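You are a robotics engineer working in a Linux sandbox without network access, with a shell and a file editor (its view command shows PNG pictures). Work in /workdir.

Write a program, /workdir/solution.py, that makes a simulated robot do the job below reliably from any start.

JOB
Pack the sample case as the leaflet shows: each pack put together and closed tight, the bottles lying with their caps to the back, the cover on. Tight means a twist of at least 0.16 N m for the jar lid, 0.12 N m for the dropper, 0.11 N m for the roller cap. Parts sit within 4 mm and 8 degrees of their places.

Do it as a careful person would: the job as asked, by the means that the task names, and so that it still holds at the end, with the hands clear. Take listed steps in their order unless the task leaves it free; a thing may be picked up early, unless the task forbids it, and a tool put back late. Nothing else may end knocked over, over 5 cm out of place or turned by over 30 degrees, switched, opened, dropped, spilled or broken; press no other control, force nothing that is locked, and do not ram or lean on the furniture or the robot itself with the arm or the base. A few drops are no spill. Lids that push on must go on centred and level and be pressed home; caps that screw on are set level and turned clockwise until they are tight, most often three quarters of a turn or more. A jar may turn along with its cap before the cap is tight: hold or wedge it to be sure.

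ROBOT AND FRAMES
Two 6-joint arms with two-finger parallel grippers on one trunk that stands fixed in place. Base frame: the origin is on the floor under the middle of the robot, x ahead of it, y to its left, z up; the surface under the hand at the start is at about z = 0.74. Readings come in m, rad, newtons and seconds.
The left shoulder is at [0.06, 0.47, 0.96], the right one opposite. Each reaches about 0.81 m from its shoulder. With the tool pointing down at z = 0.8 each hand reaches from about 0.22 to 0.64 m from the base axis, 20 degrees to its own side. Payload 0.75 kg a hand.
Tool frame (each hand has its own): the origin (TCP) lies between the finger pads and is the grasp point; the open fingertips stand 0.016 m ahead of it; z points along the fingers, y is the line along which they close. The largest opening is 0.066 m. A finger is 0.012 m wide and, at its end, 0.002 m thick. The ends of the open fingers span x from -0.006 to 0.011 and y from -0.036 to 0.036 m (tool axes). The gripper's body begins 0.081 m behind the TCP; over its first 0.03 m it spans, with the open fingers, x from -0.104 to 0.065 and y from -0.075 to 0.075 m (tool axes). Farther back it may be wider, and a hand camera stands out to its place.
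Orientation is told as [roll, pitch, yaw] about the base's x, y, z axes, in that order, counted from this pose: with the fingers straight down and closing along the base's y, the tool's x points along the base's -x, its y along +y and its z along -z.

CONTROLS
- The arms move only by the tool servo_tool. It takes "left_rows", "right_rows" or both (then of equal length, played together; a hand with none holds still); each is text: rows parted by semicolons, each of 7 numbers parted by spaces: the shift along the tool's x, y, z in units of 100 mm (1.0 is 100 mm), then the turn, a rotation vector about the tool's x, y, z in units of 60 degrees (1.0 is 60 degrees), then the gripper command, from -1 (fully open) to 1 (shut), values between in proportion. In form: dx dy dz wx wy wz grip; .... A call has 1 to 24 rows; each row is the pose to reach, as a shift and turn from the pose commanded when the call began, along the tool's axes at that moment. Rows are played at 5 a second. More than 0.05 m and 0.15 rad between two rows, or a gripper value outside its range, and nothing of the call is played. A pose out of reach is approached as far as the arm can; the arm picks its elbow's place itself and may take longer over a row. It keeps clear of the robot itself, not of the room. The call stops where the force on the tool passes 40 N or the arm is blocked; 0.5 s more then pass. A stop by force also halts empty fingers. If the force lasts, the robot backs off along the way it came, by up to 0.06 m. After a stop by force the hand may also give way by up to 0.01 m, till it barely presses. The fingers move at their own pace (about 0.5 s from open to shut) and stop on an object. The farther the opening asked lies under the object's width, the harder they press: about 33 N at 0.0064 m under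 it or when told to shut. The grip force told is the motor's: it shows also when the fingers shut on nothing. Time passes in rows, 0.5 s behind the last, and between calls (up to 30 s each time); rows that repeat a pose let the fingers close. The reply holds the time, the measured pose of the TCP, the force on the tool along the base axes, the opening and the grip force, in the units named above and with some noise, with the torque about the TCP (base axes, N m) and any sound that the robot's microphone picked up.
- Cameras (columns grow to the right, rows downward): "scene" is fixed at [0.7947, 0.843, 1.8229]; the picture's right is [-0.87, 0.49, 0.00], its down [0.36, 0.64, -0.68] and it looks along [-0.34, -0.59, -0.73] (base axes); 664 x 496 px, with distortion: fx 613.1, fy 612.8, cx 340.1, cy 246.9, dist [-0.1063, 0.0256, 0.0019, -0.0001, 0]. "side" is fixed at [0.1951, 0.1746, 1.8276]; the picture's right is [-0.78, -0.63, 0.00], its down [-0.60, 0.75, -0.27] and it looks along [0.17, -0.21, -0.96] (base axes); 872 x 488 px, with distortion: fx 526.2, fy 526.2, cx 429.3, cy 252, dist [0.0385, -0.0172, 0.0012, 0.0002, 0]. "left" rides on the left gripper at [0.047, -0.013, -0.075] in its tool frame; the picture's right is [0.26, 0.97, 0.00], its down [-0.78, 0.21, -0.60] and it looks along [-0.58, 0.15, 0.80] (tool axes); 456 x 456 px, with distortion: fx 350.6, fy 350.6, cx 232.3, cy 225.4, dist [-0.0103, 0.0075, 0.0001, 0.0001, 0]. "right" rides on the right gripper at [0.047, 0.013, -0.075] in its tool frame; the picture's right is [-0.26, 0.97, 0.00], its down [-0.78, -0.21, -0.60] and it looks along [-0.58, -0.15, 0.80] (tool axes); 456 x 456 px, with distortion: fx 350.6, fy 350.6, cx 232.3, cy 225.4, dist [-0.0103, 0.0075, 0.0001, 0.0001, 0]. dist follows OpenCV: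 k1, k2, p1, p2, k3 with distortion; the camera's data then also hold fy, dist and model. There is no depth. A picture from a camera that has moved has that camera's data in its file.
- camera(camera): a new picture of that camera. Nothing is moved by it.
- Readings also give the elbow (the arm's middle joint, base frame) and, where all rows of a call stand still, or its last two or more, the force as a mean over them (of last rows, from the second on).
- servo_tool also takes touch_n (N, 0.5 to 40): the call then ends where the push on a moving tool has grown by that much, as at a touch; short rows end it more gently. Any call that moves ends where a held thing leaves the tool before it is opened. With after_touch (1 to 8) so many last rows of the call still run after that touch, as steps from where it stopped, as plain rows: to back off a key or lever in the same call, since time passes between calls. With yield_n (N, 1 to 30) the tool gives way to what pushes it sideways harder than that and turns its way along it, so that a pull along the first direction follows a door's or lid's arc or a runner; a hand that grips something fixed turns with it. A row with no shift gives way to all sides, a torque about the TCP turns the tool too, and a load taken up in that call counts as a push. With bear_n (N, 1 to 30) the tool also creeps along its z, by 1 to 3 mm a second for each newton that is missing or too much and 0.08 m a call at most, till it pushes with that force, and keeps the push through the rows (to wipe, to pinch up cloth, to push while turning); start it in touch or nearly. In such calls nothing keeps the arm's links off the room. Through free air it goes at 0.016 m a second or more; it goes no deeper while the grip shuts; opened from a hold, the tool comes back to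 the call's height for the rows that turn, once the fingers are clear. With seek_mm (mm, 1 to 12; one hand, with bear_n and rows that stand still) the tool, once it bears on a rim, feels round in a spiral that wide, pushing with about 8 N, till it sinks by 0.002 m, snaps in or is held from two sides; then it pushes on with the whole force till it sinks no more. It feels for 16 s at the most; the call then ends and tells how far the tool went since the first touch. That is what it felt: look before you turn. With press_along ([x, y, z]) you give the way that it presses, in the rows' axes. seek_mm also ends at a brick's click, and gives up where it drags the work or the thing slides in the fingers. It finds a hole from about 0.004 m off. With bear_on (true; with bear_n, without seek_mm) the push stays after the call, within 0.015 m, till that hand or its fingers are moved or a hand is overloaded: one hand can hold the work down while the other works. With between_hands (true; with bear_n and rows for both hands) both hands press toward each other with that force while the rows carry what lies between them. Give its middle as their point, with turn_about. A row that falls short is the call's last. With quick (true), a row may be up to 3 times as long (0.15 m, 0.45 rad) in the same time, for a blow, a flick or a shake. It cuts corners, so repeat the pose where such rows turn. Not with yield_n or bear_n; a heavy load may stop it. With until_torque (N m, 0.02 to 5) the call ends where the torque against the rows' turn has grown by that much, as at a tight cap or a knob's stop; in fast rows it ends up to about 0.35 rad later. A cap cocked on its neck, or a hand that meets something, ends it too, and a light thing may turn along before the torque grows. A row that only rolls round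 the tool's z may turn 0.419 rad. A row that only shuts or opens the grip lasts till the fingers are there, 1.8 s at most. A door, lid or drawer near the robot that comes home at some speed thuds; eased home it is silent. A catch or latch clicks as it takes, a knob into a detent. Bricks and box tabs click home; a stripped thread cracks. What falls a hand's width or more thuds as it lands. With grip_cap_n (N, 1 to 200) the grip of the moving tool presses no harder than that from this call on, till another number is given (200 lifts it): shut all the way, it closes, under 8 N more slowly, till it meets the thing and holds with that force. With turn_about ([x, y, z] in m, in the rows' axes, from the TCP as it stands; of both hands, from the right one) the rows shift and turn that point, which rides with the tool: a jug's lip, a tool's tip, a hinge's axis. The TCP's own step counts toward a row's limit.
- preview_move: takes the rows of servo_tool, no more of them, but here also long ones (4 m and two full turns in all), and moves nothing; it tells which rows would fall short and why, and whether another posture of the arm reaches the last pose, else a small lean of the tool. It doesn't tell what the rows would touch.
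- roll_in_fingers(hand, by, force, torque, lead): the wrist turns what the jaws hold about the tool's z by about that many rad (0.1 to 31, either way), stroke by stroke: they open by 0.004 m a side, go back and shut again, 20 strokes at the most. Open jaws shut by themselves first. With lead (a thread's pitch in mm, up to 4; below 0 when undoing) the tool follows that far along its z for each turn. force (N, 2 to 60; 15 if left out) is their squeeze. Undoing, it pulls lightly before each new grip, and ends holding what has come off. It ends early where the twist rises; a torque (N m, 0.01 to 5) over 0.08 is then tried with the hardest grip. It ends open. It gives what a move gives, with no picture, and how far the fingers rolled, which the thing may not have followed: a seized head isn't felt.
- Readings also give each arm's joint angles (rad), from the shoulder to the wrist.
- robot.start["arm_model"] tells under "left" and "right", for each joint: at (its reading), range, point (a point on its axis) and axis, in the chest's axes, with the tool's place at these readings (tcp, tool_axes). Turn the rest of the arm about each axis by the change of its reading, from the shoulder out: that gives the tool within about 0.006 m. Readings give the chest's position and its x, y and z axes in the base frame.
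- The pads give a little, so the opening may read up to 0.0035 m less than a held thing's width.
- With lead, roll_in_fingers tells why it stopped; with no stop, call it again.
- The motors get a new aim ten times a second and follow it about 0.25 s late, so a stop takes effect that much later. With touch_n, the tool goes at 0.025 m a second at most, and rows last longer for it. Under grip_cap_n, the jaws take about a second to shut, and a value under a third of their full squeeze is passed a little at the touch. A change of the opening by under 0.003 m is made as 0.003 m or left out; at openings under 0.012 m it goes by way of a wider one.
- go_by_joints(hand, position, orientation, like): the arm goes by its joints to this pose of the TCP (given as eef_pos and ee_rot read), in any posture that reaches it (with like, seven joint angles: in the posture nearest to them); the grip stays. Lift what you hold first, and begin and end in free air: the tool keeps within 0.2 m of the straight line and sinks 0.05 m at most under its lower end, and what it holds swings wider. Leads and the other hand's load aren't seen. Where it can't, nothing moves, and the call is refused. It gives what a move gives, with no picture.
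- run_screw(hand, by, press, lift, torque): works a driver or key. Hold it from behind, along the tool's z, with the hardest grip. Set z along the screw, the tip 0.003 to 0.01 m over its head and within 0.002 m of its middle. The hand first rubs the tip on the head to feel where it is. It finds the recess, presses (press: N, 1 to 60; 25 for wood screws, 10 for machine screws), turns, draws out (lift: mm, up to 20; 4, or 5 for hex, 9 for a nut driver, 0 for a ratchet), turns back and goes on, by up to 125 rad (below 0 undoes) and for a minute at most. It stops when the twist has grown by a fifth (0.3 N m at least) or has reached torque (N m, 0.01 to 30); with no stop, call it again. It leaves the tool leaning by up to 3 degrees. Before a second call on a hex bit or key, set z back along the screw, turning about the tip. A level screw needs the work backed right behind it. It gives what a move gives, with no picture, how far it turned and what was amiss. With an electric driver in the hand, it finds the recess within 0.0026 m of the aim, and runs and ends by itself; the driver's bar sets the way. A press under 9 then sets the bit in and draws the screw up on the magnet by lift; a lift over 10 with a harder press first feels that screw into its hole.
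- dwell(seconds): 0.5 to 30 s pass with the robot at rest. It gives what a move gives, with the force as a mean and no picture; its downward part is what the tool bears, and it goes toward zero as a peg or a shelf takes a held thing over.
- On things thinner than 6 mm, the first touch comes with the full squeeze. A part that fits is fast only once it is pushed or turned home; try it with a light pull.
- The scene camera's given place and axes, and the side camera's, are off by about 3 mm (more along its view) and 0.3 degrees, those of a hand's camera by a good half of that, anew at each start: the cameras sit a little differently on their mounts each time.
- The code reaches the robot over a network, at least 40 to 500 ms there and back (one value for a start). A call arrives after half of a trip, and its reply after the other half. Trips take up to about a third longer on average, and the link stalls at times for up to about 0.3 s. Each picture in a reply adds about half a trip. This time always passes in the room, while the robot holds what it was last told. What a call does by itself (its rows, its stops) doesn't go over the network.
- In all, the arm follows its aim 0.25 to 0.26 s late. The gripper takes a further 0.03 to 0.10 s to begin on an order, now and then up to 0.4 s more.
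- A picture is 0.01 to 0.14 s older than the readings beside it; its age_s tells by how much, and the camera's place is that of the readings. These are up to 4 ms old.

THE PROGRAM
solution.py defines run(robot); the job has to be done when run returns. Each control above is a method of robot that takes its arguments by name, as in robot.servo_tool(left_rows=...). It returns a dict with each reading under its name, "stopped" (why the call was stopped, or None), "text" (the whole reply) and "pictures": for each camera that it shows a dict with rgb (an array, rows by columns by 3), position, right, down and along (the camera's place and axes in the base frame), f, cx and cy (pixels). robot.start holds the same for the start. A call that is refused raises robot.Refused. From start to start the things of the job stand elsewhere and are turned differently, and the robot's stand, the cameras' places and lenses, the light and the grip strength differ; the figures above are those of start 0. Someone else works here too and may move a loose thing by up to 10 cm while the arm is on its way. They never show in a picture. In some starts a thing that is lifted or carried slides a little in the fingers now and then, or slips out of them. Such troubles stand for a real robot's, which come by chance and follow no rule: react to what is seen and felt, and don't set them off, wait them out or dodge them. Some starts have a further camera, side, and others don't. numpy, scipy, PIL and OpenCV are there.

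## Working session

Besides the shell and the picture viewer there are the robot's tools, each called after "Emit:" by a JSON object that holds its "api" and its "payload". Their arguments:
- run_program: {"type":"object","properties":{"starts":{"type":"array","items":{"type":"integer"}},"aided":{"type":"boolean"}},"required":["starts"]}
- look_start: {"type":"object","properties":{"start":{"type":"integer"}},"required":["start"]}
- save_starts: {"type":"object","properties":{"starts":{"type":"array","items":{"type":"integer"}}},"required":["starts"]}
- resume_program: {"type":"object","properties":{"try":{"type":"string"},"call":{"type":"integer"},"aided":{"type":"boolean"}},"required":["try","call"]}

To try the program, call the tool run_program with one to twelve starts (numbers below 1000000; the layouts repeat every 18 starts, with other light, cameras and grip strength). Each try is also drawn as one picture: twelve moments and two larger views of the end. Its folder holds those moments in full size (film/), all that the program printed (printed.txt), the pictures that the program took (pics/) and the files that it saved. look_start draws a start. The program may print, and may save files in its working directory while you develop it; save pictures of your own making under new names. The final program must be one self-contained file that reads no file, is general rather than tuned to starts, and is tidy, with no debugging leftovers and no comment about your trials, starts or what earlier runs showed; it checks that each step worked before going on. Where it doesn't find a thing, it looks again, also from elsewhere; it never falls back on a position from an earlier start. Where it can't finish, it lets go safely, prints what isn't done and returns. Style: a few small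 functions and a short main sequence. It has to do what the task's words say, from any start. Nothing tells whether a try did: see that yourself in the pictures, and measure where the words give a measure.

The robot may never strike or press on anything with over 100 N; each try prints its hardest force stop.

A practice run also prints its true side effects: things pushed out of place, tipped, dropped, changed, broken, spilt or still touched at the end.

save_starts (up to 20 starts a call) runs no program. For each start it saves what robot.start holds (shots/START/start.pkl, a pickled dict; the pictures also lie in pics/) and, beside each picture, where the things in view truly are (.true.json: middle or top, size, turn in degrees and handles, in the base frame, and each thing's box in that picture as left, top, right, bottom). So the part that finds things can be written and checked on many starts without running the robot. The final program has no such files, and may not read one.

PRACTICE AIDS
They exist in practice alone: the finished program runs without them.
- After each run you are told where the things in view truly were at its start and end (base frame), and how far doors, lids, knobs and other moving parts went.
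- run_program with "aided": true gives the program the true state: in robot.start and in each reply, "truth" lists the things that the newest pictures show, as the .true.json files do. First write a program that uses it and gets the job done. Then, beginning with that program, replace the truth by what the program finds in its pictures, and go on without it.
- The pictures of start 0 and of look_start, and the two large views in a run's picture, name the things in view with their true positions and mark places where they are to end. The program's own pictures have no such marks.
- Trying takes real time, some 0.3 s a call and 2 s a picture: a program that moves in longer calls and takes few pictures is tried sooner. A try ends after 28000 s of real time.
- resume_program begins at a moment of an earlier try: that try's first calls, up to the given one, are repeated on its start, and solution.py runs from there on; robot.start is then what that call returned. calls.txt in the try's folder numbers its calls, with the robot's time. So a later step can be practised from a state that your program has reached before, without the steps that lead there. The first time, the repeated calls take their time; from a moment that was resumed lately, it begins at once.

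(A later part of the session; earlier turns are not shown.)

```bash
cd /workdir; cat src/k_find.py; head -c 5000 runs/059_start222/log.txt
```

```text
# ---------------------------------------------------------------- finding things

def scan(view, shape, pose, shifts, blur, but=(), most=60):
    """For each shift of the shape from pose: the share of its outline that lies on edges."""
    seen = inv(view.pose) @ pose
    points, tangents = view.outline(shape, seen, but)
    keep = slice(None, None, 1 + len(points) // most)
    poses = np.repeat([seen], len(shifts), 0)
    poses[:, :3, 3] += shifts @ view.pose[:3, :3]
    return view.agreement((points[keep], tangents[keep]), poses, blur) / max(len(points[keep]), 20)


def sweep(cell, view, thing, pose, reach, turns):
    """Puts a big thing where the picture shows it, within reach (m) and turns (rad) of pose; tells if it is there."""
    shifts = grid(span(reach, 4 * MM), span(reach, 4 * MM), [0])
    best = max((score.max(), *shifts[score.argmax()], 0, 0, yaw) for yaw in span(turns, 4 * MM / thing.shape.radius)
               for score in [scan(view, thing.shape, pose @ turn(Z * yaw), shifts, 1.5, [thing], 150)])
    thing.put(shift(best[1:4]) @ pose @ turn(best[4:]))
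    if adjust(cell, [view], resting(cell, thing), search=False)[0].evidence < 4.5:
        thing.lose()
    return thing.known


def find_case(cell):
    """Finds the board, the case and the leaflet with the scene camera, swinging the arms out of its way if need be."""
    board, case, leaflet = cell['board'], cell['case'], cell['leaflet']
    for waist in (0, 1.4, 0.7):
        for arm in cell.arms[::-1]:
            cell.travel(arm, arm.home - np.eye(6)[0] * waist * arm.side, alone=False)
        view = cell.look()
        if ((board.known or sweep(cell, view, board, shift([0.45, 0, BOARD_TOP]), 0.16, 8 * DEG))
                and sweep(cell, view, case, board.pose, 0.16, 25 * DEG)
                and (leaflet.known or sweep(cell, view, leaflet, board.pose @ shift(X * 0.25), 0.18, 15 * DEG))):
            return
    raise Trouble('found no case')


def look_at(cell, target, distances, merit, arms=None, lowest=0.09, count=25):
    """A picture of a spot by the nearer hand that can take one, from the side that has the most merit."""
    def worth(arm, q):
        return merit(unit((arm.tool(q) @ arm.mount)[:3, 3] - target)) - 0.05 * norm(q - arm.goal)

    for arm in sorted(arms or cell.arms, key=lambda arm: norm(arm.shoulder[:3, 3] - target)):
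        cell.park(cell.other(arm))
        cell.rise(arm)
        for farther in (1, 1.25):
            with cell.wary(lowest - 0.03):
                if options := looking_at(cell, arm, target, np.multiply(distances, farther), count, 1.0):
                    arm.grip = arm.grip if cell.held(arm) else WIDEST
                    cell.travel(arm, max(options, key=lambda q: worth(arm, q)))
                    return [cell.look(arm)]
    return []


def from_above(towards_eye):
    return -max(angle(towards_eye, Z), 0.45)


def look_twice(cell, target, distances=(0.16, 0.21), merit=from_above, arms=None):
    """Two pictures of a spot from different sides."""
    views = look_at(cell, target, distances, merit, arms)
    return views + [other for view in views for other in look_at(
        cell, target, distances, lambda towards_eye: min(0.8, angle(towards_eye, view.pose[:3, 3] - target)), arms)]


def survey(cell):
    """Pictures of the whole board and the table round it."""
    spots = [(x * (-1) ** row, y, 0) for row, y in enumerate(np.linspace(-0.5, 0.5, 8)) for x in (-0.1, 0.12)]
    return [view for spot in carry(cell['board'].pose, spots) for view in look_at(cell, spot, (0.27, 0.33), from_above)]


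BLUE, GREY, WOOD_GLOW = np.array([80, 105, 125]), (-0.08, 0.04), (0.06, -0.06, 0)
COLOURS = {
    'hanger': (-0.38, 0.48, 4.16), 'cup': (0.28, 0.12, 4.44), 'lid': (0.19, -0.19, 4.84), 'liner': (-0.09, 0.05, 5.53),
    'compact': (0.46, 0.43, 4.12), 'dropper bottle': (0.27, 0.05, 3.36), 'roller bottle': (-0.34, 0.77, 4.05),
    'perfume bottle': (-0.38, -0.07, 4.83), 'dropper': (-0.08, 0.04, 5.16), 'roller cap': (-0.07, 0.04, 3.79),
    'insert': (-0.08, 0.05, 5.25), 'perfume cap': (-0.06, 0, 5.1), 'jar': (-0.08, 0.04, 5.05),
}


def balance(cell, arm, views):
    """Sets the gains that make the board BLUE in a hand's camera."""
    spots, colours = carry(cell['board'].pose, grid(span(0.14, 0.02), span(0.42, 0.02), [0])), []
    for view in views:
        cell.furnish(view)
        points = carry(inv(view.pose), spots)
        colours.append(sample(view.rgb, view.project(points[view.inside(view.project(points)) & ~view.hidden(points)])))
    arm.gain = BLUE / np.median(np.vstack(colours), axis=0)


RIMS = {'jar': (26.2, 18), 'cup': (24, 28), 'liner': (23.6, 8), 'lid': (26.5, 16), 'perfume cap': (11.3, 27), 'cover': (11.7, 74)}
SPOTS = np.stack(np.meshgrid(np.arange(-0.16, 0.32, 0.005), np.arange(-0.64, 0.64, 0.005), [0], indexing='ij'), -1)[:, :, 0]


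def ground(cell, points):
    """The level of table, board or foam under these points."""
    def over(name):
        return (abs(carry(inv(cell[name].pose), points)[..., :2]) < cell[name].shape.corners.max(0)[:2]).all(-1)

    return np.where(over('case'), BOARD_TOP + FOAM_TOP * MM, np.where(over('board'), BOARD_TOP, TABLE_TOP))


def cue_map(cell, views, height, cue):
    """The mean of cue(view, points) over the near views, for points at this height over each spot of the table."""
    spots = carry(cell['board'].pose, SPOTS.reshape(-1, 3))
    spots[:, 2] = ground(cell, spots) + height
    sums, counts = np.zeros((2, len(spots)))
    for view in views:
        points = carry(inv(view.pose), spots)
        near = np.flatnonzero(view.inside(view.project(points), 8) & (norm(points, axis=1) < 0.5)
                              & (unit(view.pose[:3, 3] - spots)[:, 2] > 0.55))
        near = near[~view.hidden(points[near], extra=2 * MM)]
        if len(near):
            sums[near] += cue(view, points[near])
            counts[near] += 1
    return (sums / (counts + 0.5)).reshape(SPOTS.shape[:2])


def tints(view, points):
    """What a view shows at these points (in the camera's frame), in the terms of COLOURS."""
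    red, green, blue = np.log(sample(cv2.blur(view.rgb, (3, 3)), view.project(points)) * view.arm.gain + 12).T
    return np.c_[red - green, blue - green, green]


def colour_map(cell, views, colour, height, size):
    """How much each spot looks like the middle of a patch of this colour and size."""
    def likeness(view, points):
        off, glow = tints(view, points) - colour, np.outer(ground(cell, carry(view.pose, points)) == TABLE_TOP, WOOD_GLOW)
        return np.exp(-0.5 * np.minimum(norm(off / spread, axis=1), norm((off - glow) / spread, axis=1)) ** 2)

    spread = [0.05 + 0.2 * norm(np.subtract(colour[:2], GREY))] * 2 + [0.45]
    alike = cue_map(cell, views, height, likeness)
    return cv2.GaussianBlur(alike, (0, 0), size / 0.01) - cv2.GaussianBlur(alike, (0, 0), size / 0.004)


def rim_map(cell, views, radius, height):
    """How clearly there is a level circle of this radius round each spot."""
    rim = ring(radius, 0, count=20)

    def roundness(view, points):
        poses = np.repeat([inv(view.pose)], len(points), 0)
        poses[:, :3, 3] = points
        return np.max([view.agreement((rim + nudge, np.cross(rim, Z)), poses, 1.5)
                       for nudge in grid([-1.25, 1.25], [-1.25, 1.25], [0]) * MM], axis=0) / len(rim)

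    return cue_map(cell, views, height, roundness)


def likely_spots(cell, thing, views):
    """The free places where the pictures most look like a thing; on the case only if it was last seen above the board."""
    for view in views:
        cell.furnish(view)
    low, size, high = np.sort(np.ptp(thing.shape.corners, axis=0)) / 2
    maps = [rim_map(cell, views, *np.multiply(RIMS[thing.name], MM))] if thing.name in RIMS else []
    if thing.name in COLOURS:
        maps.append(np.maximum(*(colour_map(cell, views, COLOURS[thing.name], z, size) for z in (low, high))))
    fallen = thing.last is not None and carry(thing.last, thing.shape.corners)[:, 2].min() > BOARD_TOP + 4 * MM
    found = []
    for scores in maps:
        for other in cell.known():
            if other.name not in ['board'] + ['case'] * int(fallen) and other.root not in cell.arms:
                corners = (carry(inv(cell['board'].pose) @ other.pose, other.shape.corners) - SPOTS[0, 0]) / 0.005
                cv2.fillConvexPoly(scores, cv2.convexHull(np.int32(corners[:, [1, 0]].round())), 0)
        for least in [0.35 * scores.max()] * 4:
            if scores.max() > least:
                spot = SPOTS.reshape(-1, 3)[scores.argmax()]
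                scores[norm(SPOTS - spot, axis=2) < 0.03] = 0
                found += [spot] * all(norm(spot - known) > 0.012 for known in found)
    return carry(cell['board'].pose, np.reshape(found, (-1, 3)))


def whole(cell, thing):
    """The shape of a thing with all that is on it."""
    parts = [piece + Z * part.local[2, 3] / MM for part in cell.on(thing) if part is not thing for piece in part.shape.pieces]
    return Shape(*thing.shape.pieces, *parts, step=3) if parts else thing.shape


def stances(cell, name, shape, spot):
    """Poses in which a shape may rest with its middle over a spot, listed by how far it is tipped (degrees)."""
    levels = np.unique(ground(cell, spot + ring(shape.radius + 5 * MM, 0, count=8)))
    width, _, height = np.ptp(shape.corners, axis=0)
    if name in ('hanger', 'cover'):
        options = [0] + [1] * (len(levels) > 1)
    else:
        options = [90] if name == 'dropper' else [90, 0] if 'bottle' in name else [90, 0, 149 if name == 'insert' else 180]
        options += [] if len(levels) == 1 and name not in ('insert', 'dropper') else [15, 30] if width > height else [75, 105]
    found = {}
    for tipped in options:
        lever = shape.radius * (np.sin(tipped * DEG) if shape.round else 1)
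        yaws = np.linspace(0, 2 * np.pi, int(2 * np.pi * lever / min(0.006, shape.radius / 4)) + 1, endpoint=False)
        for level in levels:
            found[tipped, level] = [screw([*spot[:2], level, 0, 0, yaw]) @ stance(shape, tipped)
                                    for yaw in yaws if 1 < tipped < 180 or yaw < np.pi]
    return found


def showing(views, spot, count=5):
    """The nearest views that show a spot."""
    points = [carry(inv(view.pose), spot)[None] for view in views]
    ranked = [(norm(point), k) for k, (view, point) in enumerate(zip(views, points))
              if view.inside(view.project(point), 20)[0] and not view.hidden(point, extra=4 * MM)[0]]
    return [views[k] for _, k in sorted(ranked)[:count]]


def weigh(cell, thing, guess, views, shifts, turns, aligned=False):
    """Fits a guess to the pictures and gives it their evidence; the thing stays unknown."""
    thing.put(guess.pose, guess.parent)
    match, = adjust(cell, views, Freedom(cell, thing, shifts, turns, shift(thing.middle)), wobble=1 - aligned, search=aligned)
    pose, thing.parent, thing.local = thing.pose, None, None
    for view in views:
        cell.furnish(view)
    return Guess(match.evidence * guess.evidence, pose, guess.parent)


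def is_vacant(cell, shape, pose):
    """Whether a shape at this pose leaves room for the parts that are known."""
    return all(min(other.distance(carry(pose, shape.skin)).min(),
                   shape.distance(carry(inv(pose) @ other.pose, other.shape.skin)).min()) > -4 * MM
               for other in cell.loose() if other.name in COLOURS)


def vote(views, shape, pose, across):
    """The sum of the views' scans over a square of shifts; all views but the first may be a step off."""
    first, *others = (scan(view, shape, pose, grid(across, across, [0]), 1.4, most=40) for view in views)
    return first + sum(0.2 * other + 0.8 * cv2.dilate(other.reshape(len(across), -1), None).ravel() for other in others)


def guess_near(cell, thing, spot, views):
    """The pose near a spot that the edges speak for most."""
    shape = whole(cell, thing)
    height = min(np.ptp(shape.corners, axis=0)) * (1.2 if thing.name == 'cover' else 0.5)
    views = showing(views, np.r_[spot[:2], ground(cell, spot) + height])
    across = span(min(0.01 + 0.3 * shape.radius, 0.026), 0.002)
    shifts, firsts, others = grid(across, across, [0]), [], []
    for (tipped, _), poses in stances(cell, thing.name, shape, spot).items() if views else ():
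        scores = np.array([vote(views, shape, pose, across) for pose in poses])
        for found in (firsts, others, others):
            k, j = np.unravel_index(scores.argmax(), scores.shape)
            found.append((scores[k, j], tipped, shift(shifts[j]) @ poses[k]))
            scores[np.ix_([pose[:3, 2] @ poses[k][:3, 2] > 0.7 for pose in poses], norm(shifts - shifts[j], axis=1) < 0.003)] = 0
    guesses = [weigh(cell, thing, Guess(1 if tipped in (0, 90) else 0.85, pose), views, [2, 2, 0.3 + tilt / 3], [tilt, tilt, 5])
               for _, tipped, pose in firsts + sorted(others, key=lambda row: -row[0])[:4]
               for tilt in [8 if tipped % 90 else 0.1]]
    return best_guess(guess for guess in guesses if is_vacant(cell, shape, guess.pose))


def align(cell, view, thing):
    """Shifts a view so that it shows a loose thing exactly where that is taken to be."""
    local = thing.local
    adjust(cell, [view], Freedom(cell, thing, [3, 3, 0.5], [0.3, 0.3, 0.6], shift(thing.middle)))
    view.pose, thing.local = local @ inv(thing.local) @ view.pose, local


def perches(shape, pose, depth):
    """The poses in which a shape that has missed its pocket by a little rests with one end on the rim."""
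    corners = carry(pose, shape.corners)
    under = np.r_[carry(pose, shape.middle)[:2], corners[:, 2].min()]
    return [screw([*under + way * 5.5 * MM + Z * (depth - fall / 2), *np.cross(way, Z) * fall / length]) @ shift(-under) @ pose
            for way in (X, -X, Y, -Y) for fall in (depth, 1.7 * depth) if (length := np.ptp(corners @ way)) > 0.035]


def look_at_seat(cell, thing, seat):
    base, shape = cell[seat.base], whole(cell, thing)
    views = look_twice(cell, carry(seats(cell, seat)[0], shape.middle), np.array([0.14, 0.19]) + shape.radius)
    if not views:
        raise Trouble(f'found no way to look at the seat of the {thing.name}')
    if base.root in cell.loose():
        confirm(base.root, *adjust(cell, views, resting(cell, base.root, 4), wobble=1))
    return views


def guess_in_case(cell, thing, seat):
    """Looks till it is clear whether a thing lies in its place in the case or is perched on the rim."""
    case, shape, views = cell['case'], whole(cell, thing), []
    slack, turns = np.array([1.2, 1.2, 0.2]), np.array([0.5, 0.5, 1.2]) * MM / shape.radius / DEG
    for trust in (1, 1.15, 1.3):
        views += look_at_seat(cell, thing, seat)
        for view in views:
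            align(cell, view, case)
        pose = seats(cell, seat)[0]
        seated = weigh(cell, thing, Guess(trust, pose, case), views, slack, turns, True)
        perched = best_guess(weigh(cell, thing, Guess(0.85 * trust, perch), views, 1.35 * slack, 1.35 * turns, True)
                             for perch in perches(shape, pose, min(0.95 * seat.entry, 20 * MM)))
        note('seated?', thing.name, seated.evidence, perched.evidence)
        best = best_guess([seated._replace(pose=pose), perched])
        if best.evidence < 1.5 or best.evidence > CERTAIN and abs(seated.evidence - perched.evidence) > 0.8:
            break
    return best


COVERS = {'cup': ('jar', 12, 35), 'liner': ('cup', 12, 35), 'lid': ('liner', 12, 35), 'insert': ('roller bottle', 2.5, 66)}


def own_colour(cell, views, thing, base):
    """How much of the base's mouth has this part's colour and not that of the part under it, whose outline is much the same."""
    if thing.name not in COVERS:
        return 1.0
    under, radius, height = COVERS[thing.name]
    found = []
    for view in views:
        points = carry(base.seen(view), lathe((radius / 2, height), (radius, height)) * MM)
        found += list(tints(view, points)[view.inside(view.project(points)) & ~view.hidden(points, cell.on(base), 2 * MM)])
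    own, other = (norm((np.reshape(found, (-1, 3)) - COLOURS[name]) * [1, 1, 0.25], axis=1) for name in (thing.name, under))
    note('    own colour', thing.name, len(found), (own < other).sum())
    return ((own < other).sum() + 0.5) / (len(found) + 1)


def slants(shape, pose):
    """The poses in which a flat round part that has slid to one side rests aslant on its seat."""
    middle = carry(pose, shape.middle)
    return [screw([*middle + way * tilt * 15 * MM + Z * 2 * MM, *np.cross(Z, way) * tilt]) @ shift(-middle) @ pose
            for way in ring(1, 0, count=8) for tilt in (14 * DEG, 26 * DEG)]


def guess_seated(cell, thing, seat):
    """A guess that a lost thing is in a seat or aslant on it, if it was near that."""
    base = cell[seat.base]
    if not base.known or thing.last is None or norm((seats(cell, seat)[0] - thing.last)[:2, 3]) > 0.13:
        return Guess(0, None)
    if base.name == 'case':
        return guess_in_case(cell, thing, seat)
    views, pose = look_at_seat(cell, thing, seat), seats(cell, seat)[0]
    for view in views:
        align(cell, view, base.root)
    seated = best_guess(weigh(cell, thing, Guess(1 - 20 * abs(up), raised(pose, up)), views, [2, 2, 1.3], [3, 3, 1], True)
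                        for up in np.array([-4, 0, 4, 8]) * MM)
    aslant = [weigh(cell, thing, Guess(0.8, slant), views, [2, 2, 1.3], [3, 3, 1], True)
              for slant in slants(thing.shape, pose) if base.name == 'jar']
    best = best_guess([Guess(seated.evidence + 2.5 * (thing.name == 'insert'), pose, base),
                       *(guess for guess in aslant if angle(guess.pose[:3, 2], Z) > 9 * DEG)])
    note('seated?', thing.name, seated.evidence, best.evidence, best.parent is base)
    return best._replace(evidence=best.evidence * own_colour(cell, views, thing, base))


HOLE_SHADE = {'roller cap': 0.055, 'perfume cap': 0.72}


def end_shades(cell, view, cap):
    """For the foot and the top of a cap: how squarely the view shows it, and how dark it is beside the surroundings."""
    adjust(cell, [view], resting(cell, cap))
    around = np.median(sample(view.rgb, view.project(carry(inv(view.pose), cap.middle + ring(0.03, -0.01)))))
    ends, disc = [cap.seen(view) @ shift(Z * end * MM) for end in (0, 27)], lathe((1.5, 0), (3, 0), (4.5, 0)) * MM
    return [(side * unit(end[:3, 3]) @ end[:3, 2] * (1 - view.hidden(carry(end, disc), [cap]).mean()),
             np.percentile(sample(view.rgb, view.project(carry(end, disc))).mean(1), 25) / (around + 1))
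            for side, end in zip((1, -1), ends)]


def turn_right_way(cell, cap):
    """Turns a lying cap end for end if its top is the darker one, which is the hole."""
    axis = cap.pose[:3, 2]
    views = [view for way in (axis, -axis) for view in look_at(
        cell, cap.middle, (0.17, 0.24), lambda towards_eye: 3 * min(towards_eye @ way, 0.75), lowest=0.05, count=100)]
    if ends := [max(end) for end in zip(*(end_shades(cell, view, cap) for view in views))]:
        foot, top = (shade if facing > 0.3 else HOLE_SHADE[cap.name] for facing, shade in ends)
        note('  ends', cap.name, np.array(ends), 'FLIP' if top < foot else '')
        [H.show(cell, view, [cap], f'ends_{cap.name}{k}'.replace(' ', '_'), 3, 50) for k, view in enumerate(views)]
        if top < foot:
            cap.local = cap.local @ END_FOR_END


def find(cell, thing, views, enough, best=Guess(0, None)):
    """Puts a thing where the views and closer looks show it, if there is enough evidence."""
    guesses = [guess_near(cell, thing, spot, views) for spot in likely_spots(cell, thing, views)]
    for guess in sorted(guesses, key=lambda guess: -guess.evidence)[:3]:
        if guess.evidence > max(0.3, 0.4 * best.evidence):
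            thing.put(guess.pose)
            spot = thing.middle
            views += look_twice(cell, spot)
            thing.local = None
            for view in views:
                cell.furnish(view)
            best = best_guess([best, guess_near(cell, thing, spot, views)])
    note('found', thing.name, np.array([guess.evidence for guess in guesses]), best.evidence)
    if best.evidence > enough:
        thing.put(best.pose, best.parent)
        H.check(cell, thing)
    return thing.known


def orient_caps(cell, things):
    for thing in things:
        if thing.name.endswith(' cap') and thing in cell.loose() and abs(thing.pose[2, 2]) < 0.5:
            turn_right_way(cell, thing)


def search(cell, thing):
    """Looks for a lost thing round where it was, and then all over the table."""
    if thing.name == 'case':
        return find_case(cell)
    own = [] if thing.name == 'hanger' else [SEATS[thing.name]] + [HANGER] * (thing.name == 'dropper')
    seated = best_guess(guess_seated(cell, thing, seat) for seat in own)
    if seated.evidence > CERTAIN:
        return thing.put(seated.pose, seated.parent)
    spots = [] if thing.last is None else carry(thing.last, thing.shape.middle) * [1, 1, 0] + ring(0.06, BOARD_TOP, count=5)
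    views = [view for spot in spots for view in look_at(cell, spot, (0.25, 0.3), from_above)]
    for enough in (CERTAIN, 3, 2.2):
        if views and find(cell, thing, views, enough, seated):
            return orient_caps(cell, [thing])
        views += survey(cell) if enough > 2.2 else []
    raise Trouble(f'cannot find the {thing.name}')


def review(cell, *things):
    """Looks whether the loose things round these are still where they were."""
    due = [other for other in cell.loose() if any(other.distance(thing.middle) < 0.22 for thing in things)]
    while due:
        first = min(due, key=lambda thing: thing.middle[1])
        spot = np.mean([thing.middle for thing in due if norm(thing.middle - first.middle) < 0.16], axis=0)
        for view in look_at(cell, spot, (0.27, 0.31), from_above):
            for thing in [thing for thing in due if view.inside(view.project(carry(thing.seen(view), thing.shape.middle)), 40)]:
                local, middle = thing.local, thing.middle
                match, = adjust(cell, [view], resting(cell, thing))
                off, thing.local = norm(thing.middle - middle), local
                if match.count > 20:
                    due.remove(thing)
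                    confirm(thing, match._replace(share=match.share - 0.2 * (off > 6 * MM)))
        due = [thing for thing in due if thing is not first]
[6 10s cpu3]   adjust ('board', [-1.0, -1.0, 0.0, -0.0, 0.0, -0.1], 0.51) [373]
[6 10s cpu4]   adjust ('case', [-0.9, -1.5, 0.0, -0.0, 0.0, 0.1], 0.71) [432]
[6 10s cpu5]   adjust ('leaflet', [-0.9, 0.5, 0.0, -0.0, -0.0, -0.3], 0.62) [222]
[37 78s cpu11] calibrated left [-3.4, 8.7, -7.8, 17.4, -51.2, -53.6, -15.4, -3.4, 2.4, 4.4, -2.3, -1.5, 0.3, -0.4, -0.3, -1.5, 0.8, -0.4] [0.8, 1.8, 0.9, 1.9, 0.7, 1.5, 0.8, 2.1, 1.6] [498.66, 18.11]
[63 137s cpu17] calibrated right [-5.7, 0.6, -0.1, 34.3, 24.0, -17.5, 2.6, -6.0, 1.1, 4.4, 1.4, -2.5, 0.1, -0.3, 2.4, -1.6, -0.7, -0.8] [0.7, 1.0, 1.3, 1.0, 1.3, 1.0, 0.8, 0.7, 1.1] [498.79, 17.47]
[113 226s cpu20] == surveyed
[113 226s cpu25]   adjust ('hanger', [0.5, 0.7, 0.5, -0.0, 0.0, -0.4], 0.24) [163, 99, 108, 93, 39, 76, 193, 87, 163, 27]
[113 226s cpu25]   adjust ('hanger', [-0.8, 0.9, 0.2, -0.0, 0.0, -0.0], 0.53) [163, 80, 113, 76, 36, 68, 196, 82, 170, 20]
[113 226s cpu25]   adjust ('hanger', [0.3, -0.1, -0.1, 0.0, 0.1, 0.8], 0.11) [149, 95, 146, 78, 44, 64, 199, 83, 146, 13]
[113 226s cpu25]   adjust ('hanger', [-2.8, 0.9, 8.0, -0.0, -0.3, -0.2], 0.45) [160, 94, 104, 94, 36, 74, 195, 93, 171, 30]
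[113 226s cpu25]   adjust ('hanger', [0.1, 1.0, 0.3, 0.0, -0.5, -0.1], 0.54) [162, 79, 107, 76, 35, 69, 201, 80, 167, 21]
[113 226s cpu26]   adjust ('hanger', [0.8, -0.7, -0.5, -0.6, -0.3, 2.2], 0.13) [168, 92, 150, 82, 31, 54, 225, 87, 153, 19]
[113 226s cpu26]   adjust ('hanger', [-2.7, 0.9, 0.1, 0.0, 1.3, 2.4], 0.54) [160, 81, 111, 74, 35, 68, 198, 82, 176, 21]
[113 226s cpu26]   adjust ('hanger', [3.1, 0.9, 0.2, 0.0, 0.0, -0.0], 0.53) [159, 81, 112, 75, 35, 67, 193, 77, 164, 16]
[113 226s cpu26]   adjust ('hanger', [3.5, 1.0, 0.1, 0.0, -0.2, -0.1], 0.48) [160, 83, 103, 78, 35, 71, 193, 77, 165, 15]
[113 226s cpu26]   adjust ('hanger', [1.1, -2.9, 0.2, 0.0, 0.0, -0.0], 0.47) [153, 80, 113, 99, 40, 69, 198, 75, 171, 22]
[113 226s cpu29]   adjust ('hanger', [-1.1, 0.7, 0.6, -0.0, 0.0, -0.4], 0.25) [158, 94, 106, 93, 194, 87, 164, 40, 170, 27]
[113 226s cpu29]   adjust ('hanger', [-0.7, -1.0, 0.1, -0.0, 0.0, -0.1], 0.51) [159, 81, 114, 76, 195, 82, 162, 25, 169, 22]
[113 226s cpu29]   adjust ('hanger', [-2.5, 0.8, 7.8, -0.2, -0.4, -0.2], 0.44) [159, 95, 104, 94, 198, 94, 160, 37, 172, 30]
[113 226s cpu29]   adjust ('hanger', [-0.4, 0.9, 0.0, -0.1, 1.0, 2.3], 0.52) [162, 81, 116, 75, 197, 78, 165, 25, 170, 20]
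[113 226s cpu30]   adjust ('hanger', [2.2, -1.1, 0.2, -0.0, -0.7, -0.1], 0.52) [162, 82, 108, 78, 200, 78, 167, 23, 170, 20]
[113 226s cpu30]   adjust ('hanger', [3.2, 0.9, 0.1, -0.0, 0.0, 2.3], 0.51) [162, 81, 114, 77, 194, 76, 166, 21, 166, 21]
[113 226s cpu30]   adjust ('hanger', [-0.7, 2.9, 0.1, -0.0, 0.0, -0.0], 0.52) [160, 83, 114, 81, 197, 81, 166, 25, 162, 22]
[113 226s cpu30]   adjust ('hanger', [-0.5, -3.0, 0.1, -0.0, 1.1, 2.3], 0.52) [159, 95, 111, 87, 201, 75, 164, 33, 173, 20]
[113 226s cpu33]   adjust ('hanger', [1.1, 0.9, 0.2, -0.0, 0.0, 0.0], 0.51) [165, 78, 113, 74, 194, 78, 165, 21, 113, 9]
[113 226s cpu33]   adjust ('hanger', [0.2, 0.3, -0.2, 0.0, 0.0, 1.1], 0.1) [167, 92, 134, 83, 212, 89, 141, 23, 108, 2]
[113 226s cpu33]   adjust ('hanger', [0.2, -1.0, 0.2, -0.0, -0.7, -0.1], 0.52) [162, 81, 115, 73, 197, 79, 172, 21, 117, 6]
[113 226s cpu34]   adjust ('hanger', [1.7, -0.4, -1.6, -0.4, -1.5, -1.6], 0.09) [164, 89, 162, 85, 181, 90, 146, 12, 115, 4]
[113 226s cpu34]   adjust ('hanger', [-2.5, 0.9, 0.1, -0.1, 1.1, 2.4], 0.52) [159, 101, 120, 75, 191, 82, 170, 25, 109, 10]
[113 226s cpu34]   adjust ('hanger', [1.1, -3.0, 0.2, -0.0, 0.0, -0.0], 0.51) [157, 83, 114, 99, 194, 75, 171, 22, 115, 4]
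[113 226s cpu34]   adjust ('hanger', [-2.7, 0.9, 0.2, -0.0, 0.0, 0.0], 0.51) [155, 79, 113, 96, 194, 83, 170, 21, 114, 6]
[113 226s cpu34]   adjust ('hanger', [3.7, 1.0, -0.2, -0.0, -0.5, -0.1], 0.44) [158, 84, 103, 75, 194, 77, 167, 15, 115, 4]
[113 226s cpu35]   adjust ('hanger', [-0.7, -1.0, 0.1, -0.0, 0.0, -0.1], 0.51) [159, 81, 114, 76, 195, 82, 162, 25, 169, 22]
[113 226s cpu35]   adjust ('hanger', [3.2, 0.9, 0.1, -0.0, 0.0, -0.1], 0.51) [160, 81, 114, 75, 199, 77, 163, 23, 168, 16]
[113 226s cpu35]   adjust ('hanger', [-0.7, 2.9, 0.1, -0.0, 0.0, -0.0], 0.52) [159, 80, 114, 81, 197, 81, 167, 25, 162, 22]
[120 256s cpu41]   adjust ('hanger', [0.7, -0.2, 0.4, -0.0, 0.0, -0.3], 0.2) [251, 110, 216, 103, 159, 88, 104, 90, 198, 90]
[120 256s cpu41]   adjust ('hanger', [0.2, -0.2, 0.5, -0.0, 0.0, 0.0], 0.5) [252, 136, 218, 109, 164, 96, 113, 96, 197, 81]
[120 256s cpu41]   adjust ('hanger', [1.0, 0.5, -0.1, -0.0, -0.0, -0.9], 0.09) [272, 126, 233, 98, 168, 94, 142, 83, 202, 87]
[120 256s cpu41]   adjust ('hanger', [-1.9, -0.3, 6.7, -0.2, -0.1, -0.2], 0.33) [256, 125, 227, 111, 165, 97, 105, 94, 201, 93]
[120 256s cpu41]   adjust ('hanger', [0.9, -0.1, 0.7, -0.0, -0.9, -0.1], 0.51) [253, 135, 226, 98, 163, 95, 112, 96, 199, 78]
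[120 256s cpu41]   adjust ('hanger', [0.1, 1.0, 0.2, 0.8, 0.3, 0.9], 0.1) [270, 124, 230, 101, 167, 93, 134, 80, 208, 86]
[120 256s cp
```

```bash
cd /workdir; cat src/l_job.py
```

```text
# ---------------------------------------------------------------- the job

SEARCH_ORDER = ['hanger', 'cup', 'compact', 'dropper bottle', 'roller bottle', 'perfume bottle', 'liner', 'lid', 'roller cap',
                'cover', 'insert', 'perfume cap', 'jar']
TWIST = {'lid': 0.16, 'dropper': 0.12, 'roller cap': 0.11}
PRESS = {'insert': (16, 10.5 * MM), 'perfume cap': (27, 8 * MM)}
HOME = {'lid': 22.5, 'dropper': 62, 'roller cap': 52, 'insert': 55, 'perfume cap': 60.5}


def stand_ready(cell, bottle, enough=0.1):
    """Stands a bottle where the right hand can work on its neck, from above and from the side."""
    def rate(pose):
        ways = [way_on_top(cell, cell.right, bottle, pose, height, 44 * MM) for height in (65, 125)]
        ways.append(best_way(cell, cell.right, [pose @ grip.pose for grip in grips(0, 70, [60], 6, ROUND[::2])],
                             lambda at: [raised(at, 40 * MM), backed(at)], 30 * MM, cell.on(bottle)))
        return min(way.score if way else 0 for way in ways)

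    def handy(pose):
        return 1.7 - 5 * norm(pose[:2, 3] - [0.42, -0.25])

    for _ in range(3):
        upright = angle(bottle.pose[:3, 2], Z) < 3 * DEG and bottle.pose[2, 3] < BOARD_TOP + 5 * MM
        score = rate(bottle.pose) if upright else 0
        note('stand_ready', bottle.name, score)
        if score > enough or relocate(cell, bottle, 0, rate, score + 0.3) or score > 0.4:
            return
        if not relocate(cell, bottle, 90, handy, 0.3) and not make_room(cell, bottle):
            break
    raise Trouble(f'found no place to stand the {bottle.name}')


def fetch(cell, arms, thing, goals, but):
    """Gets a thing into a hand so that it can be set at one of the goals; shifts it or its neighbours if need be."""
    def plan_from(pose):
        return plan_move(cell, thing, holds(cell, arms, thing, grips_on(cell, thing, FITTING), pose), goals, but)

    def score_from(pose):
        return getattr(plan_from(pose), 'score', 0)

    def take():
        for tipped in [tipped for tipped in rests(thing) if tipped < 180 and thing.parent is None]:
            if (score := score_from(thing.pose)) < 0.7:
                relocate(cell, thing, tipped, score_from, score + 0.3)
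        direct, any_grip = plan_from(thing.pose), grips_on(cell, thing, CARRYING) + FOOT[thing.name]
        for plan in [direct] if direct else holds(cell, cell.arms, thing, any_grip, thing.pose)[:1]:
            grasp(cell, thing, plan)
            lift_off(cell, plan.arm, thing)
        return thing.root in cell.arms or make_room(cell, thing)

    for _ in range(8):
        held = thing.root in cell.arms
        if held and way_down(cell, thing.root, thing, present_grip(thing), goals, but):
            return
        if not (regrip(cell, thing, goals, but, score_from) if held else take()):
            break
    raise Trouble(f'found no way to take the {thing.name} to its seat')


def put_in(cell, thing):
    seat = SEATS[thing.name]
    base = cell[seat.base]
    empty_hands(cell, but=thing)
    if thing.root not in cell.arms:
        review(cell, thing, base)
    if 'bottle' in base.name:
        stand_ready(cell, base, 1.1)
    fetch(cell, [cell.right] if 'bottle' in base.name else cell.arms, thing, seats(cell, seat), cell.on(base.root))
    mate(cell, thing, seat)


def press_home(cell, thing):
    empty_hands(cell)
    stand_ready(cell, thing.parent)
    press_in(cell, cell.right, thing, *PRESS[thing.name])
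    thing.local, thing.tight = shift(Z * HOME[thing.name] * MM), True


def screw_tight(cell, cap):
    pack = cap.parent
    arm = cell.left if pack.name == 'jar' else cell.right
    empty_hands(cell)
    if pack.name != 'jar':
        stand_ready(cell, pack)
    run_down(cell, arm, cap)
    local = tighten(cell, cap, TWIST[cap.name])
    cap.local, cap.tight = shift(Z * HOME[cap.name] * MM), True
    if pack.name != 'jar':
        pack.parent, pack.local = cell.other(arm), local
    release(cell.other(pack.root))


JOB = [
    (put_in, 'jar'), (put_in, 'cup'), (put_in, 'liner'), (put_in, 'lid'), (screw_tight, 'lid'),
    (put_in, 'dropper'), (screw_tight, 'dropper'), (put_in, 'dropper bottle'),
    (put_in, 'insert'), (press_home, 'insert'), (put_in, 'roller cap'), (screw_tight, 'roller cap'), (put_in, 'roller bottle'),
    (put_in, 'perfume cap'), (press_home, 'perfume cap'), (put_in, 'perfume bottle'),
    (put_in, 'compact'), (put_in, 'cover'),
]


def steps_left(cell):
    return [(action, name) for action, name in JOB
            if not (cell[name].parent is cell[SEATS[name].base] if action is put_in else cell[name].tight)]


def back_off(cell, trouble):
    """Reports the trouble, opens the empty hands and takes both hands clear of what they may touch."""
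    note('TROUBLE', trouble)
    print(f'Setback: {trouble}.')
    for arm in sorted(cell.arms, key=lambda arm: bool(cell.held(arm))):
        arm.push = np.zeros(3)
        with suppress(Trouble):
            if thing := cell.held(arm):
                if arm.pose[2, 3] < BOARD_TOP + 0.14:
                    arm.move(raised(arm.aim, lift(thing)), 0.05)
            elif arm.holding or arm.pose[2, 3] < BOARD_TOP + 0.12 or cell.clearance(arm, [arm.q]) < 10 * MM:
                release(arm)
        with suppress(Trouble):
            arm.anchor()


def persist(cell, action, *arguments):
    for _ in range(2):
        try:
            return action(cell, *arguments)
        except (Trouble, ValueError) as trouble:
            back_off(cell, trouble)
    return action(cell, *arguments)


def get_ready(cell):
    """Finds the case, calibrates the arms on it and finds the parts."""
    with cell.wary(0.112):
        for arm in cell.arms:
            arm.anchor()
        persist(cell, find_case)
        views = persist(cell, calibrate, cell.left) + persist(cell, calibrate, cell.right) + persist(cell, survey)
    for arm in cell.arms:
        balance(cell, arm, [view for view in views if view.arm is arm])
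    H.save(cell, 'surveyed')
    cell['dropper'].parent, cell['dropper'].local = cell['hanger'], HANGING
    for name in SEARCH_ORDER:
        persist(cell, find, cell[name], views, 2.5)
    persist(cell, orient_caps, cell.known())


def work(cell):
    """Does the steps in their order; after trouble it finds what has gone astray and goes on from how things stand."""
    failures = Counter()
    while left := steps_left(cell):
        action, name = step = left[0]
        try:
            for thing in cell.things.values():
                if thing.local is None:
                    search(cell, thing)
            if steps_left(cell)[:1] == [step]:
                H.save(cell, f'{action.__name__}_{name}'.replace(' ', '_'))
                if failures[step] % 3 == 2:
                    empty_hands(cell)
                action(cell, cell[name])
        except (Trouble, ValueError) as trouble:
            failures[step] += 1
            back_off(cell, trouble)
            if failures[step] > 6:
                raise


def run(robot):
    cell = Cell(robot)
    try:
        get_ready(cell)
        work(cell)
    except Exception as trouble:
        H.crash()
        print(f'Stopped: {trouble}. Not done:', ', '.join(f'{action.__name__} ({name})' for action, name in steps_left(cell)))
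        with suppress(Trouble):
            empty_hands(cell)
    for arm in cell.arms:
        with suppress(Trouble):
            cell.park(arm)
```

```bash
cd /workdir; for s in 222 238; do echo == $s; grep -v "  adjust" runs/059_start$s/log.txt | cut -c1-220 | head -60; done
```

```text
== 222
[37 78s cpu11] calibrated left [-3.4, 8.7, -7.8, 17.4, -51.2, -53.6, -15.4, -3.4, 2.4, 4.4, -2.3, -1.5, 0.3, -0.4, -0.3, -1.5, 0.8, -0.4] [0.8, 1.8, 0.9, 1.9, 0.7, 1.5, 0.8, 2.1, 1.6] [498.66, 18.11]
[63 137s cpu17] calibrated right [-5.7, 0.6, -0.1, 34.3, 24.0, -17.5, 2.6, -6.0, 1.1, 4.4, 1.4, -2.5, 0.1, -0.3, 2.4, -1.6, -0.7, -0.8] [0.7, 1.0, 1.3, 1.0, 1.3, 1.0, 0.8, 0.7, 1.1] [498.79, 17.47]
[113 226s cpu20] == surveyed
[135 298s cpu53] found hanger [13.55, 13.79, 13.16, 13.72] 16.506
[135 298s cpu53]     true? hanger d=[-2.3, -2.4, 0.7] tilt 0/0
[142 325s cpu59] found cup [12.58, 1.99, 3.11, 1.9, 1.43] 16.94
[142 325s cpu59]     true? cup d=[-2.4, -1.5, 0.2] tilt 0/0
[156 355s cpu65] found compact [16.35, 16.08, 6.05] 18.409
[156 355s cpu65]     true? compact d=[-3.2, -2.5, 0.0] tilt 0/0
[163 375s cpu72] found dropper bottle [2.06, 7.03] 9.928
[163 375s cpu72]     true? dropper bottle d=[-2.2, -3.5, 0.3] tilt 0/0
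[169 390s cpu75] found roller bottle [7.49] 7.895
[169 390s cpu75]     true? roller bottle d=[-2.1, -2.8, 0.6] tilt 0/0
[181 419s cpu81] found perfume bottle [11.85, 10.51] 13.236
[181 419s cpu81]     true? perfume bottle d=[-1.9, -3.4, -0.0] tilt 0/0
[188 441s cpu90] found liner [10.07, 1.88, 4.04, 1.66, 0.0, 0.0, 0.0, 0.0] 14.566
[188 441s cpu90]     true? liner d=[-2.9, -1.7, 0.2] tilt 0/0
[201 476s cpu100] found lid [13.3, 5.61, -1.45, -1.05, -0.62] 13.262
[201 476s cpu100]     true? lid d=[-3.0, -1.9, 0.6] tilt 0/0
[208 495s cpu103] found roller cap [9.27] 9.1
[208 495s cpu103]     true? roller cap d=[-2.7, -3.5, 0.2] tilt 90/90 yaw 156/-24
[215 528s cpu124] found cover [13.0, 0.67, 1.67, -1.03] 13.479
[215 528s cpu124]     true? cover d=[-2.9, -0.9, -0.2] tilt 0/0
[215 528s cpu125] found insert [0, 0, 0, 0] 0
[223 560s cpu135] found perfume cap [7.08, 0.77, -0.13, 0.0, 1.24, 0.73, 0.47, 2.5] 8.445
[223 560s cpu135]     true? perfume cap d=[-1.9, -3.3, 0.6] tilt 0/0
[230 589s cpu148] found jar [14.22, 1.74, 0.53, 0.34, 1.18, 1.04, 0.54] 13.497
[230 589s cpu148]     true? jar d=[-3.7, -1.4, 0.5] tilt 0/0
[239 613s cpu149]   ends roller cap [[0.67, 0.0], [0.74, 0.16]] 
[302 726s cpu159] found insert [0.54, 0.44, 0.0, -0.18] 0.261
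[354 820s cpu163] found insert [0.0, 0.0, 0.05, 0.0] 0
[354 820s cpu163] TROUBLE cannot find the insert
[406 908s cpu165] found insert [0, 0, 0, 0] 0
[457 997s cpu167] found insert [0, 0, 0, 0] 0
[457 997s cpu167] TROUBLE cannot find the insert
[511 1092s cpu169] found insert [0, 0, 0, 0] 0
[561 1179s cpu173] found insert [0.0, 0.0, 0.0, -0.33] 0
[561 1179s cpu173] TROUBLE cannot find the insert
[613 1272s cpu175] found insert [0, 0, 0, 0] 0
[663 1361s cpu179] found insert [0.0, 0.0, 0.0, 0.18] 0
[663 1361s cpu179] TROUBLE cannot find the insert
[717 1456s cpu184] found insert [0.0, 0.0, -0.57, -0.64] 0
[779 1572s cpu196] found insert [0.46, 0.0, 0.62, 0.0] 0.63
[779 1572s cpu196] TROUBLE cannot find the insert
[834 1666s cpu198] found insert [0.23, 0.0, 0.0, 0.0] 0
[897 1780s cpu211] found insert [0.17, 0.73, 0.52, 0.0] 0.479
[897 1780s cpu211] TROUBLE cannot find the insert
[952 1876s cpu212] found insert [0, 0, 0, 0] 0
[1003 1964s cpu215] found insert [0, 0, 0, 0] 0
[1003 1964s cpu215] TROUBLE cannot find the insert
[1005 1967s cpu215] CRASH Trouble cannot find the insert | search:402 < work:157 < run:174
[1006 1971s cpu215] END left: [('put_in', 'jar'), ('put_in', 'cup'), ('put_in', 'liner'), ('put_in', 'lid'), ('screw_tight', 'lid'), ('put_in', 'dropper'), ('screw_tight', 'dropper'), ('put_in', 'dropper bottle'), ('put_
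== 238
[37 72s cpu11] calibrated left [7.4, 1.4, -3.4, -42.3, 5.9, 43.7, -0.1, 2.9, 2.0, -1.7, 1.3, 3.3, 0.6, -1.0, -3.3, -2.8, -0.9, -1.1] [0.8, 1.1, 0.9, 1.2, 0.7, 0.8, 1.1, 1.6, 0.7] [498.99, 21.02]
[64 127s cpu17] calibrated right [1.3, 1.7, -0.7, -6.5, -42.8, -1.0, -10.0, -1.0, 0.7, 1.5, -0.7, 0.6, 0.7, -0.2, 0.9, -3.2, -0.5, 2.0] [0.8, 2.5, 0.6, 1.9, 0.8, 1.6, 1.1, 0.8, 1.0] [499.03, 20.13]
[114 206s cpu19] == surveyed
[137 277s cpu52] found hanger [13.1, 13.04, 12.62, 1.9] 16.945
[137 277s cpu52]     true? hanger d=[-2.5, -0.4, 0.5] tilt 0/0
[146 307s cpu60] found cup [13.79, 3.48, 1.33, 2.45, 0.83] 17.334
[146 307s cpu60]     true? cup d=[-1.9, 0.3, 0.3] tilt 0/0
[154 329s cpu64] found compact [17.13, 6.42] 18.174
[154 329s cpu64]     true? compact d=[-2.4, -1.1, 0.0] tilt 0/0
[160 346s cpu73] found dropper bottle [10.08, 0.4, 1.15, 0.0] 10.074
[160 346s cpu73]     true? dropper bottle d=[-2.8, -1.0, 0.2] tilt 0/0
[166 361s cpu76] found roller bottle [8.07] 7.916
[166 361s cpu76]     true? roller bottle d=[-2.1, -1.1, 0.7] tilt 0/0
[181 402s cpu92] found perfume bottle [9.64, 8.94] 10.25
[181 402s cpu92]     true? perfume bottle d=[-2.8, -1.0, 0.0] tilt 0/0
[190 437s cpu101] found liner [4.63, 3.55, 2.16, 1.39, 0.0, 1.85, 0.0] 10.534
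[190 437s cpu101]     true? liner d=[-1.4, -0.6, 0.9] tilt 30/31 yaw 89/93
[196 457s cpu110] found lid [14.33, 2.99, -0.73, -0.4, 0.32] 14.89
[196 457s cpu110]     true? lid d=[-2.5, 0.0, 0.6] tilt 0/0
[204 477s cpu114] found roller cap [8.39] 9.962
[204 477s cpu114]     true? roller cap d=[-2.0, -1.1, 0.2] tilt 90/90 yaw 45/46
[211 508s cpu132] found cover [10.16, 0.55, 0.42, 0.0] 12.735
[211 508s cpu132]     true? cover d=[-1.8, 0.2, -0.0] tilt 0/0
[211 508s cpu133] found insert [0, 0, 0, 0] 0
[218 532s cpu140] found perfume cap [7.98, 1.01, 0.75, 0.73, 0.24] 8.07
[218 532s cpu140]     true? perfume cap d=[-2.3, -0.6, 0.6] tilt 0/0
[225 558s cpu153] found jar [9.39, -1.13, -1.2, 1.92, 0.32, 1.15, 1.29, 0.42] 14.675
[225 558s cpu153]     true? jar d=[-1.4, 0.3, 0.3] tilt 0/0
[234 580s cpu154]   ends roller cap [[0.68, 0.16], [0.67, 0.0]] FLIP
[289 662s cpu159] found insert [0.0, 0.0, 0.0, 1.06] 0.9
[341 744s cpu161] found insert [0, 0, 0, 0] 0
[341 744s cpu161] TROUBLE cannot find the insert
[401 840s cpu167] found insert [0.0, 0.4, 0.0, 0.0] 0
[450 909s cpu170] found insert [0.0, 0.0, 0.08, 0.0] 0
[450 909s cpu170] TROUBLE cannot find the insert
[502 990s cpu172] found insert [0, 0, 0, 0] 0
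[552 1064s cpu175] found insert [0, 0, 0, 0] 0
[552 1064s cpu175] TROUBLE cannot find the insert
[605 1150s cpu177] found insert [0.0, 0.0, 0.03, 0.0] 0
[655 1225s cpu180] found insert [0, 0, 0, 0] 0
[655 1225s cpu180] TROUBLE cannot find the insert
[713 1315s cpu188] found insert [0.0, 0.0, 0.53, 0.33] 1.019
[763 1386s cpu191] found insert [0, 0, 0, 0] 0
[763 1386s cpu191] TROUBLE cannot find the insert
[822 1480s cpu198] found insert [0.0, 0.0, -0.11, 0.96] 0.689
[878 1568s cpu204] found insert [0.0, 0.0, 0.46, 0.0] 0.267
[878 1568s cpu204] TROUBLE cannot find the insert
[938 1664s cpu211] found insert [0.0, 0.0, 0.0, 0.38] 0
[988 1740s cpu213] found insert [0, 0, 0, 0] 0
[988 1740s cpu213] TROUBLE cannot find the insert
[990 1742s cpu213] CRASH Trouble cannot find the insert | search:402 < work:157 < run:174
[992 1750s cpu213] END left: [('put_in', 'jar'), ('put_in', 'cup'), ('put_in', 'liner'), ('put_in', 'lid'), ('screw_tight', 'lid'), ('put_in', 'dropper'), ('screw_tight', 'dropper'), ('put_in', 'dropper bottle'), ('put_i
```

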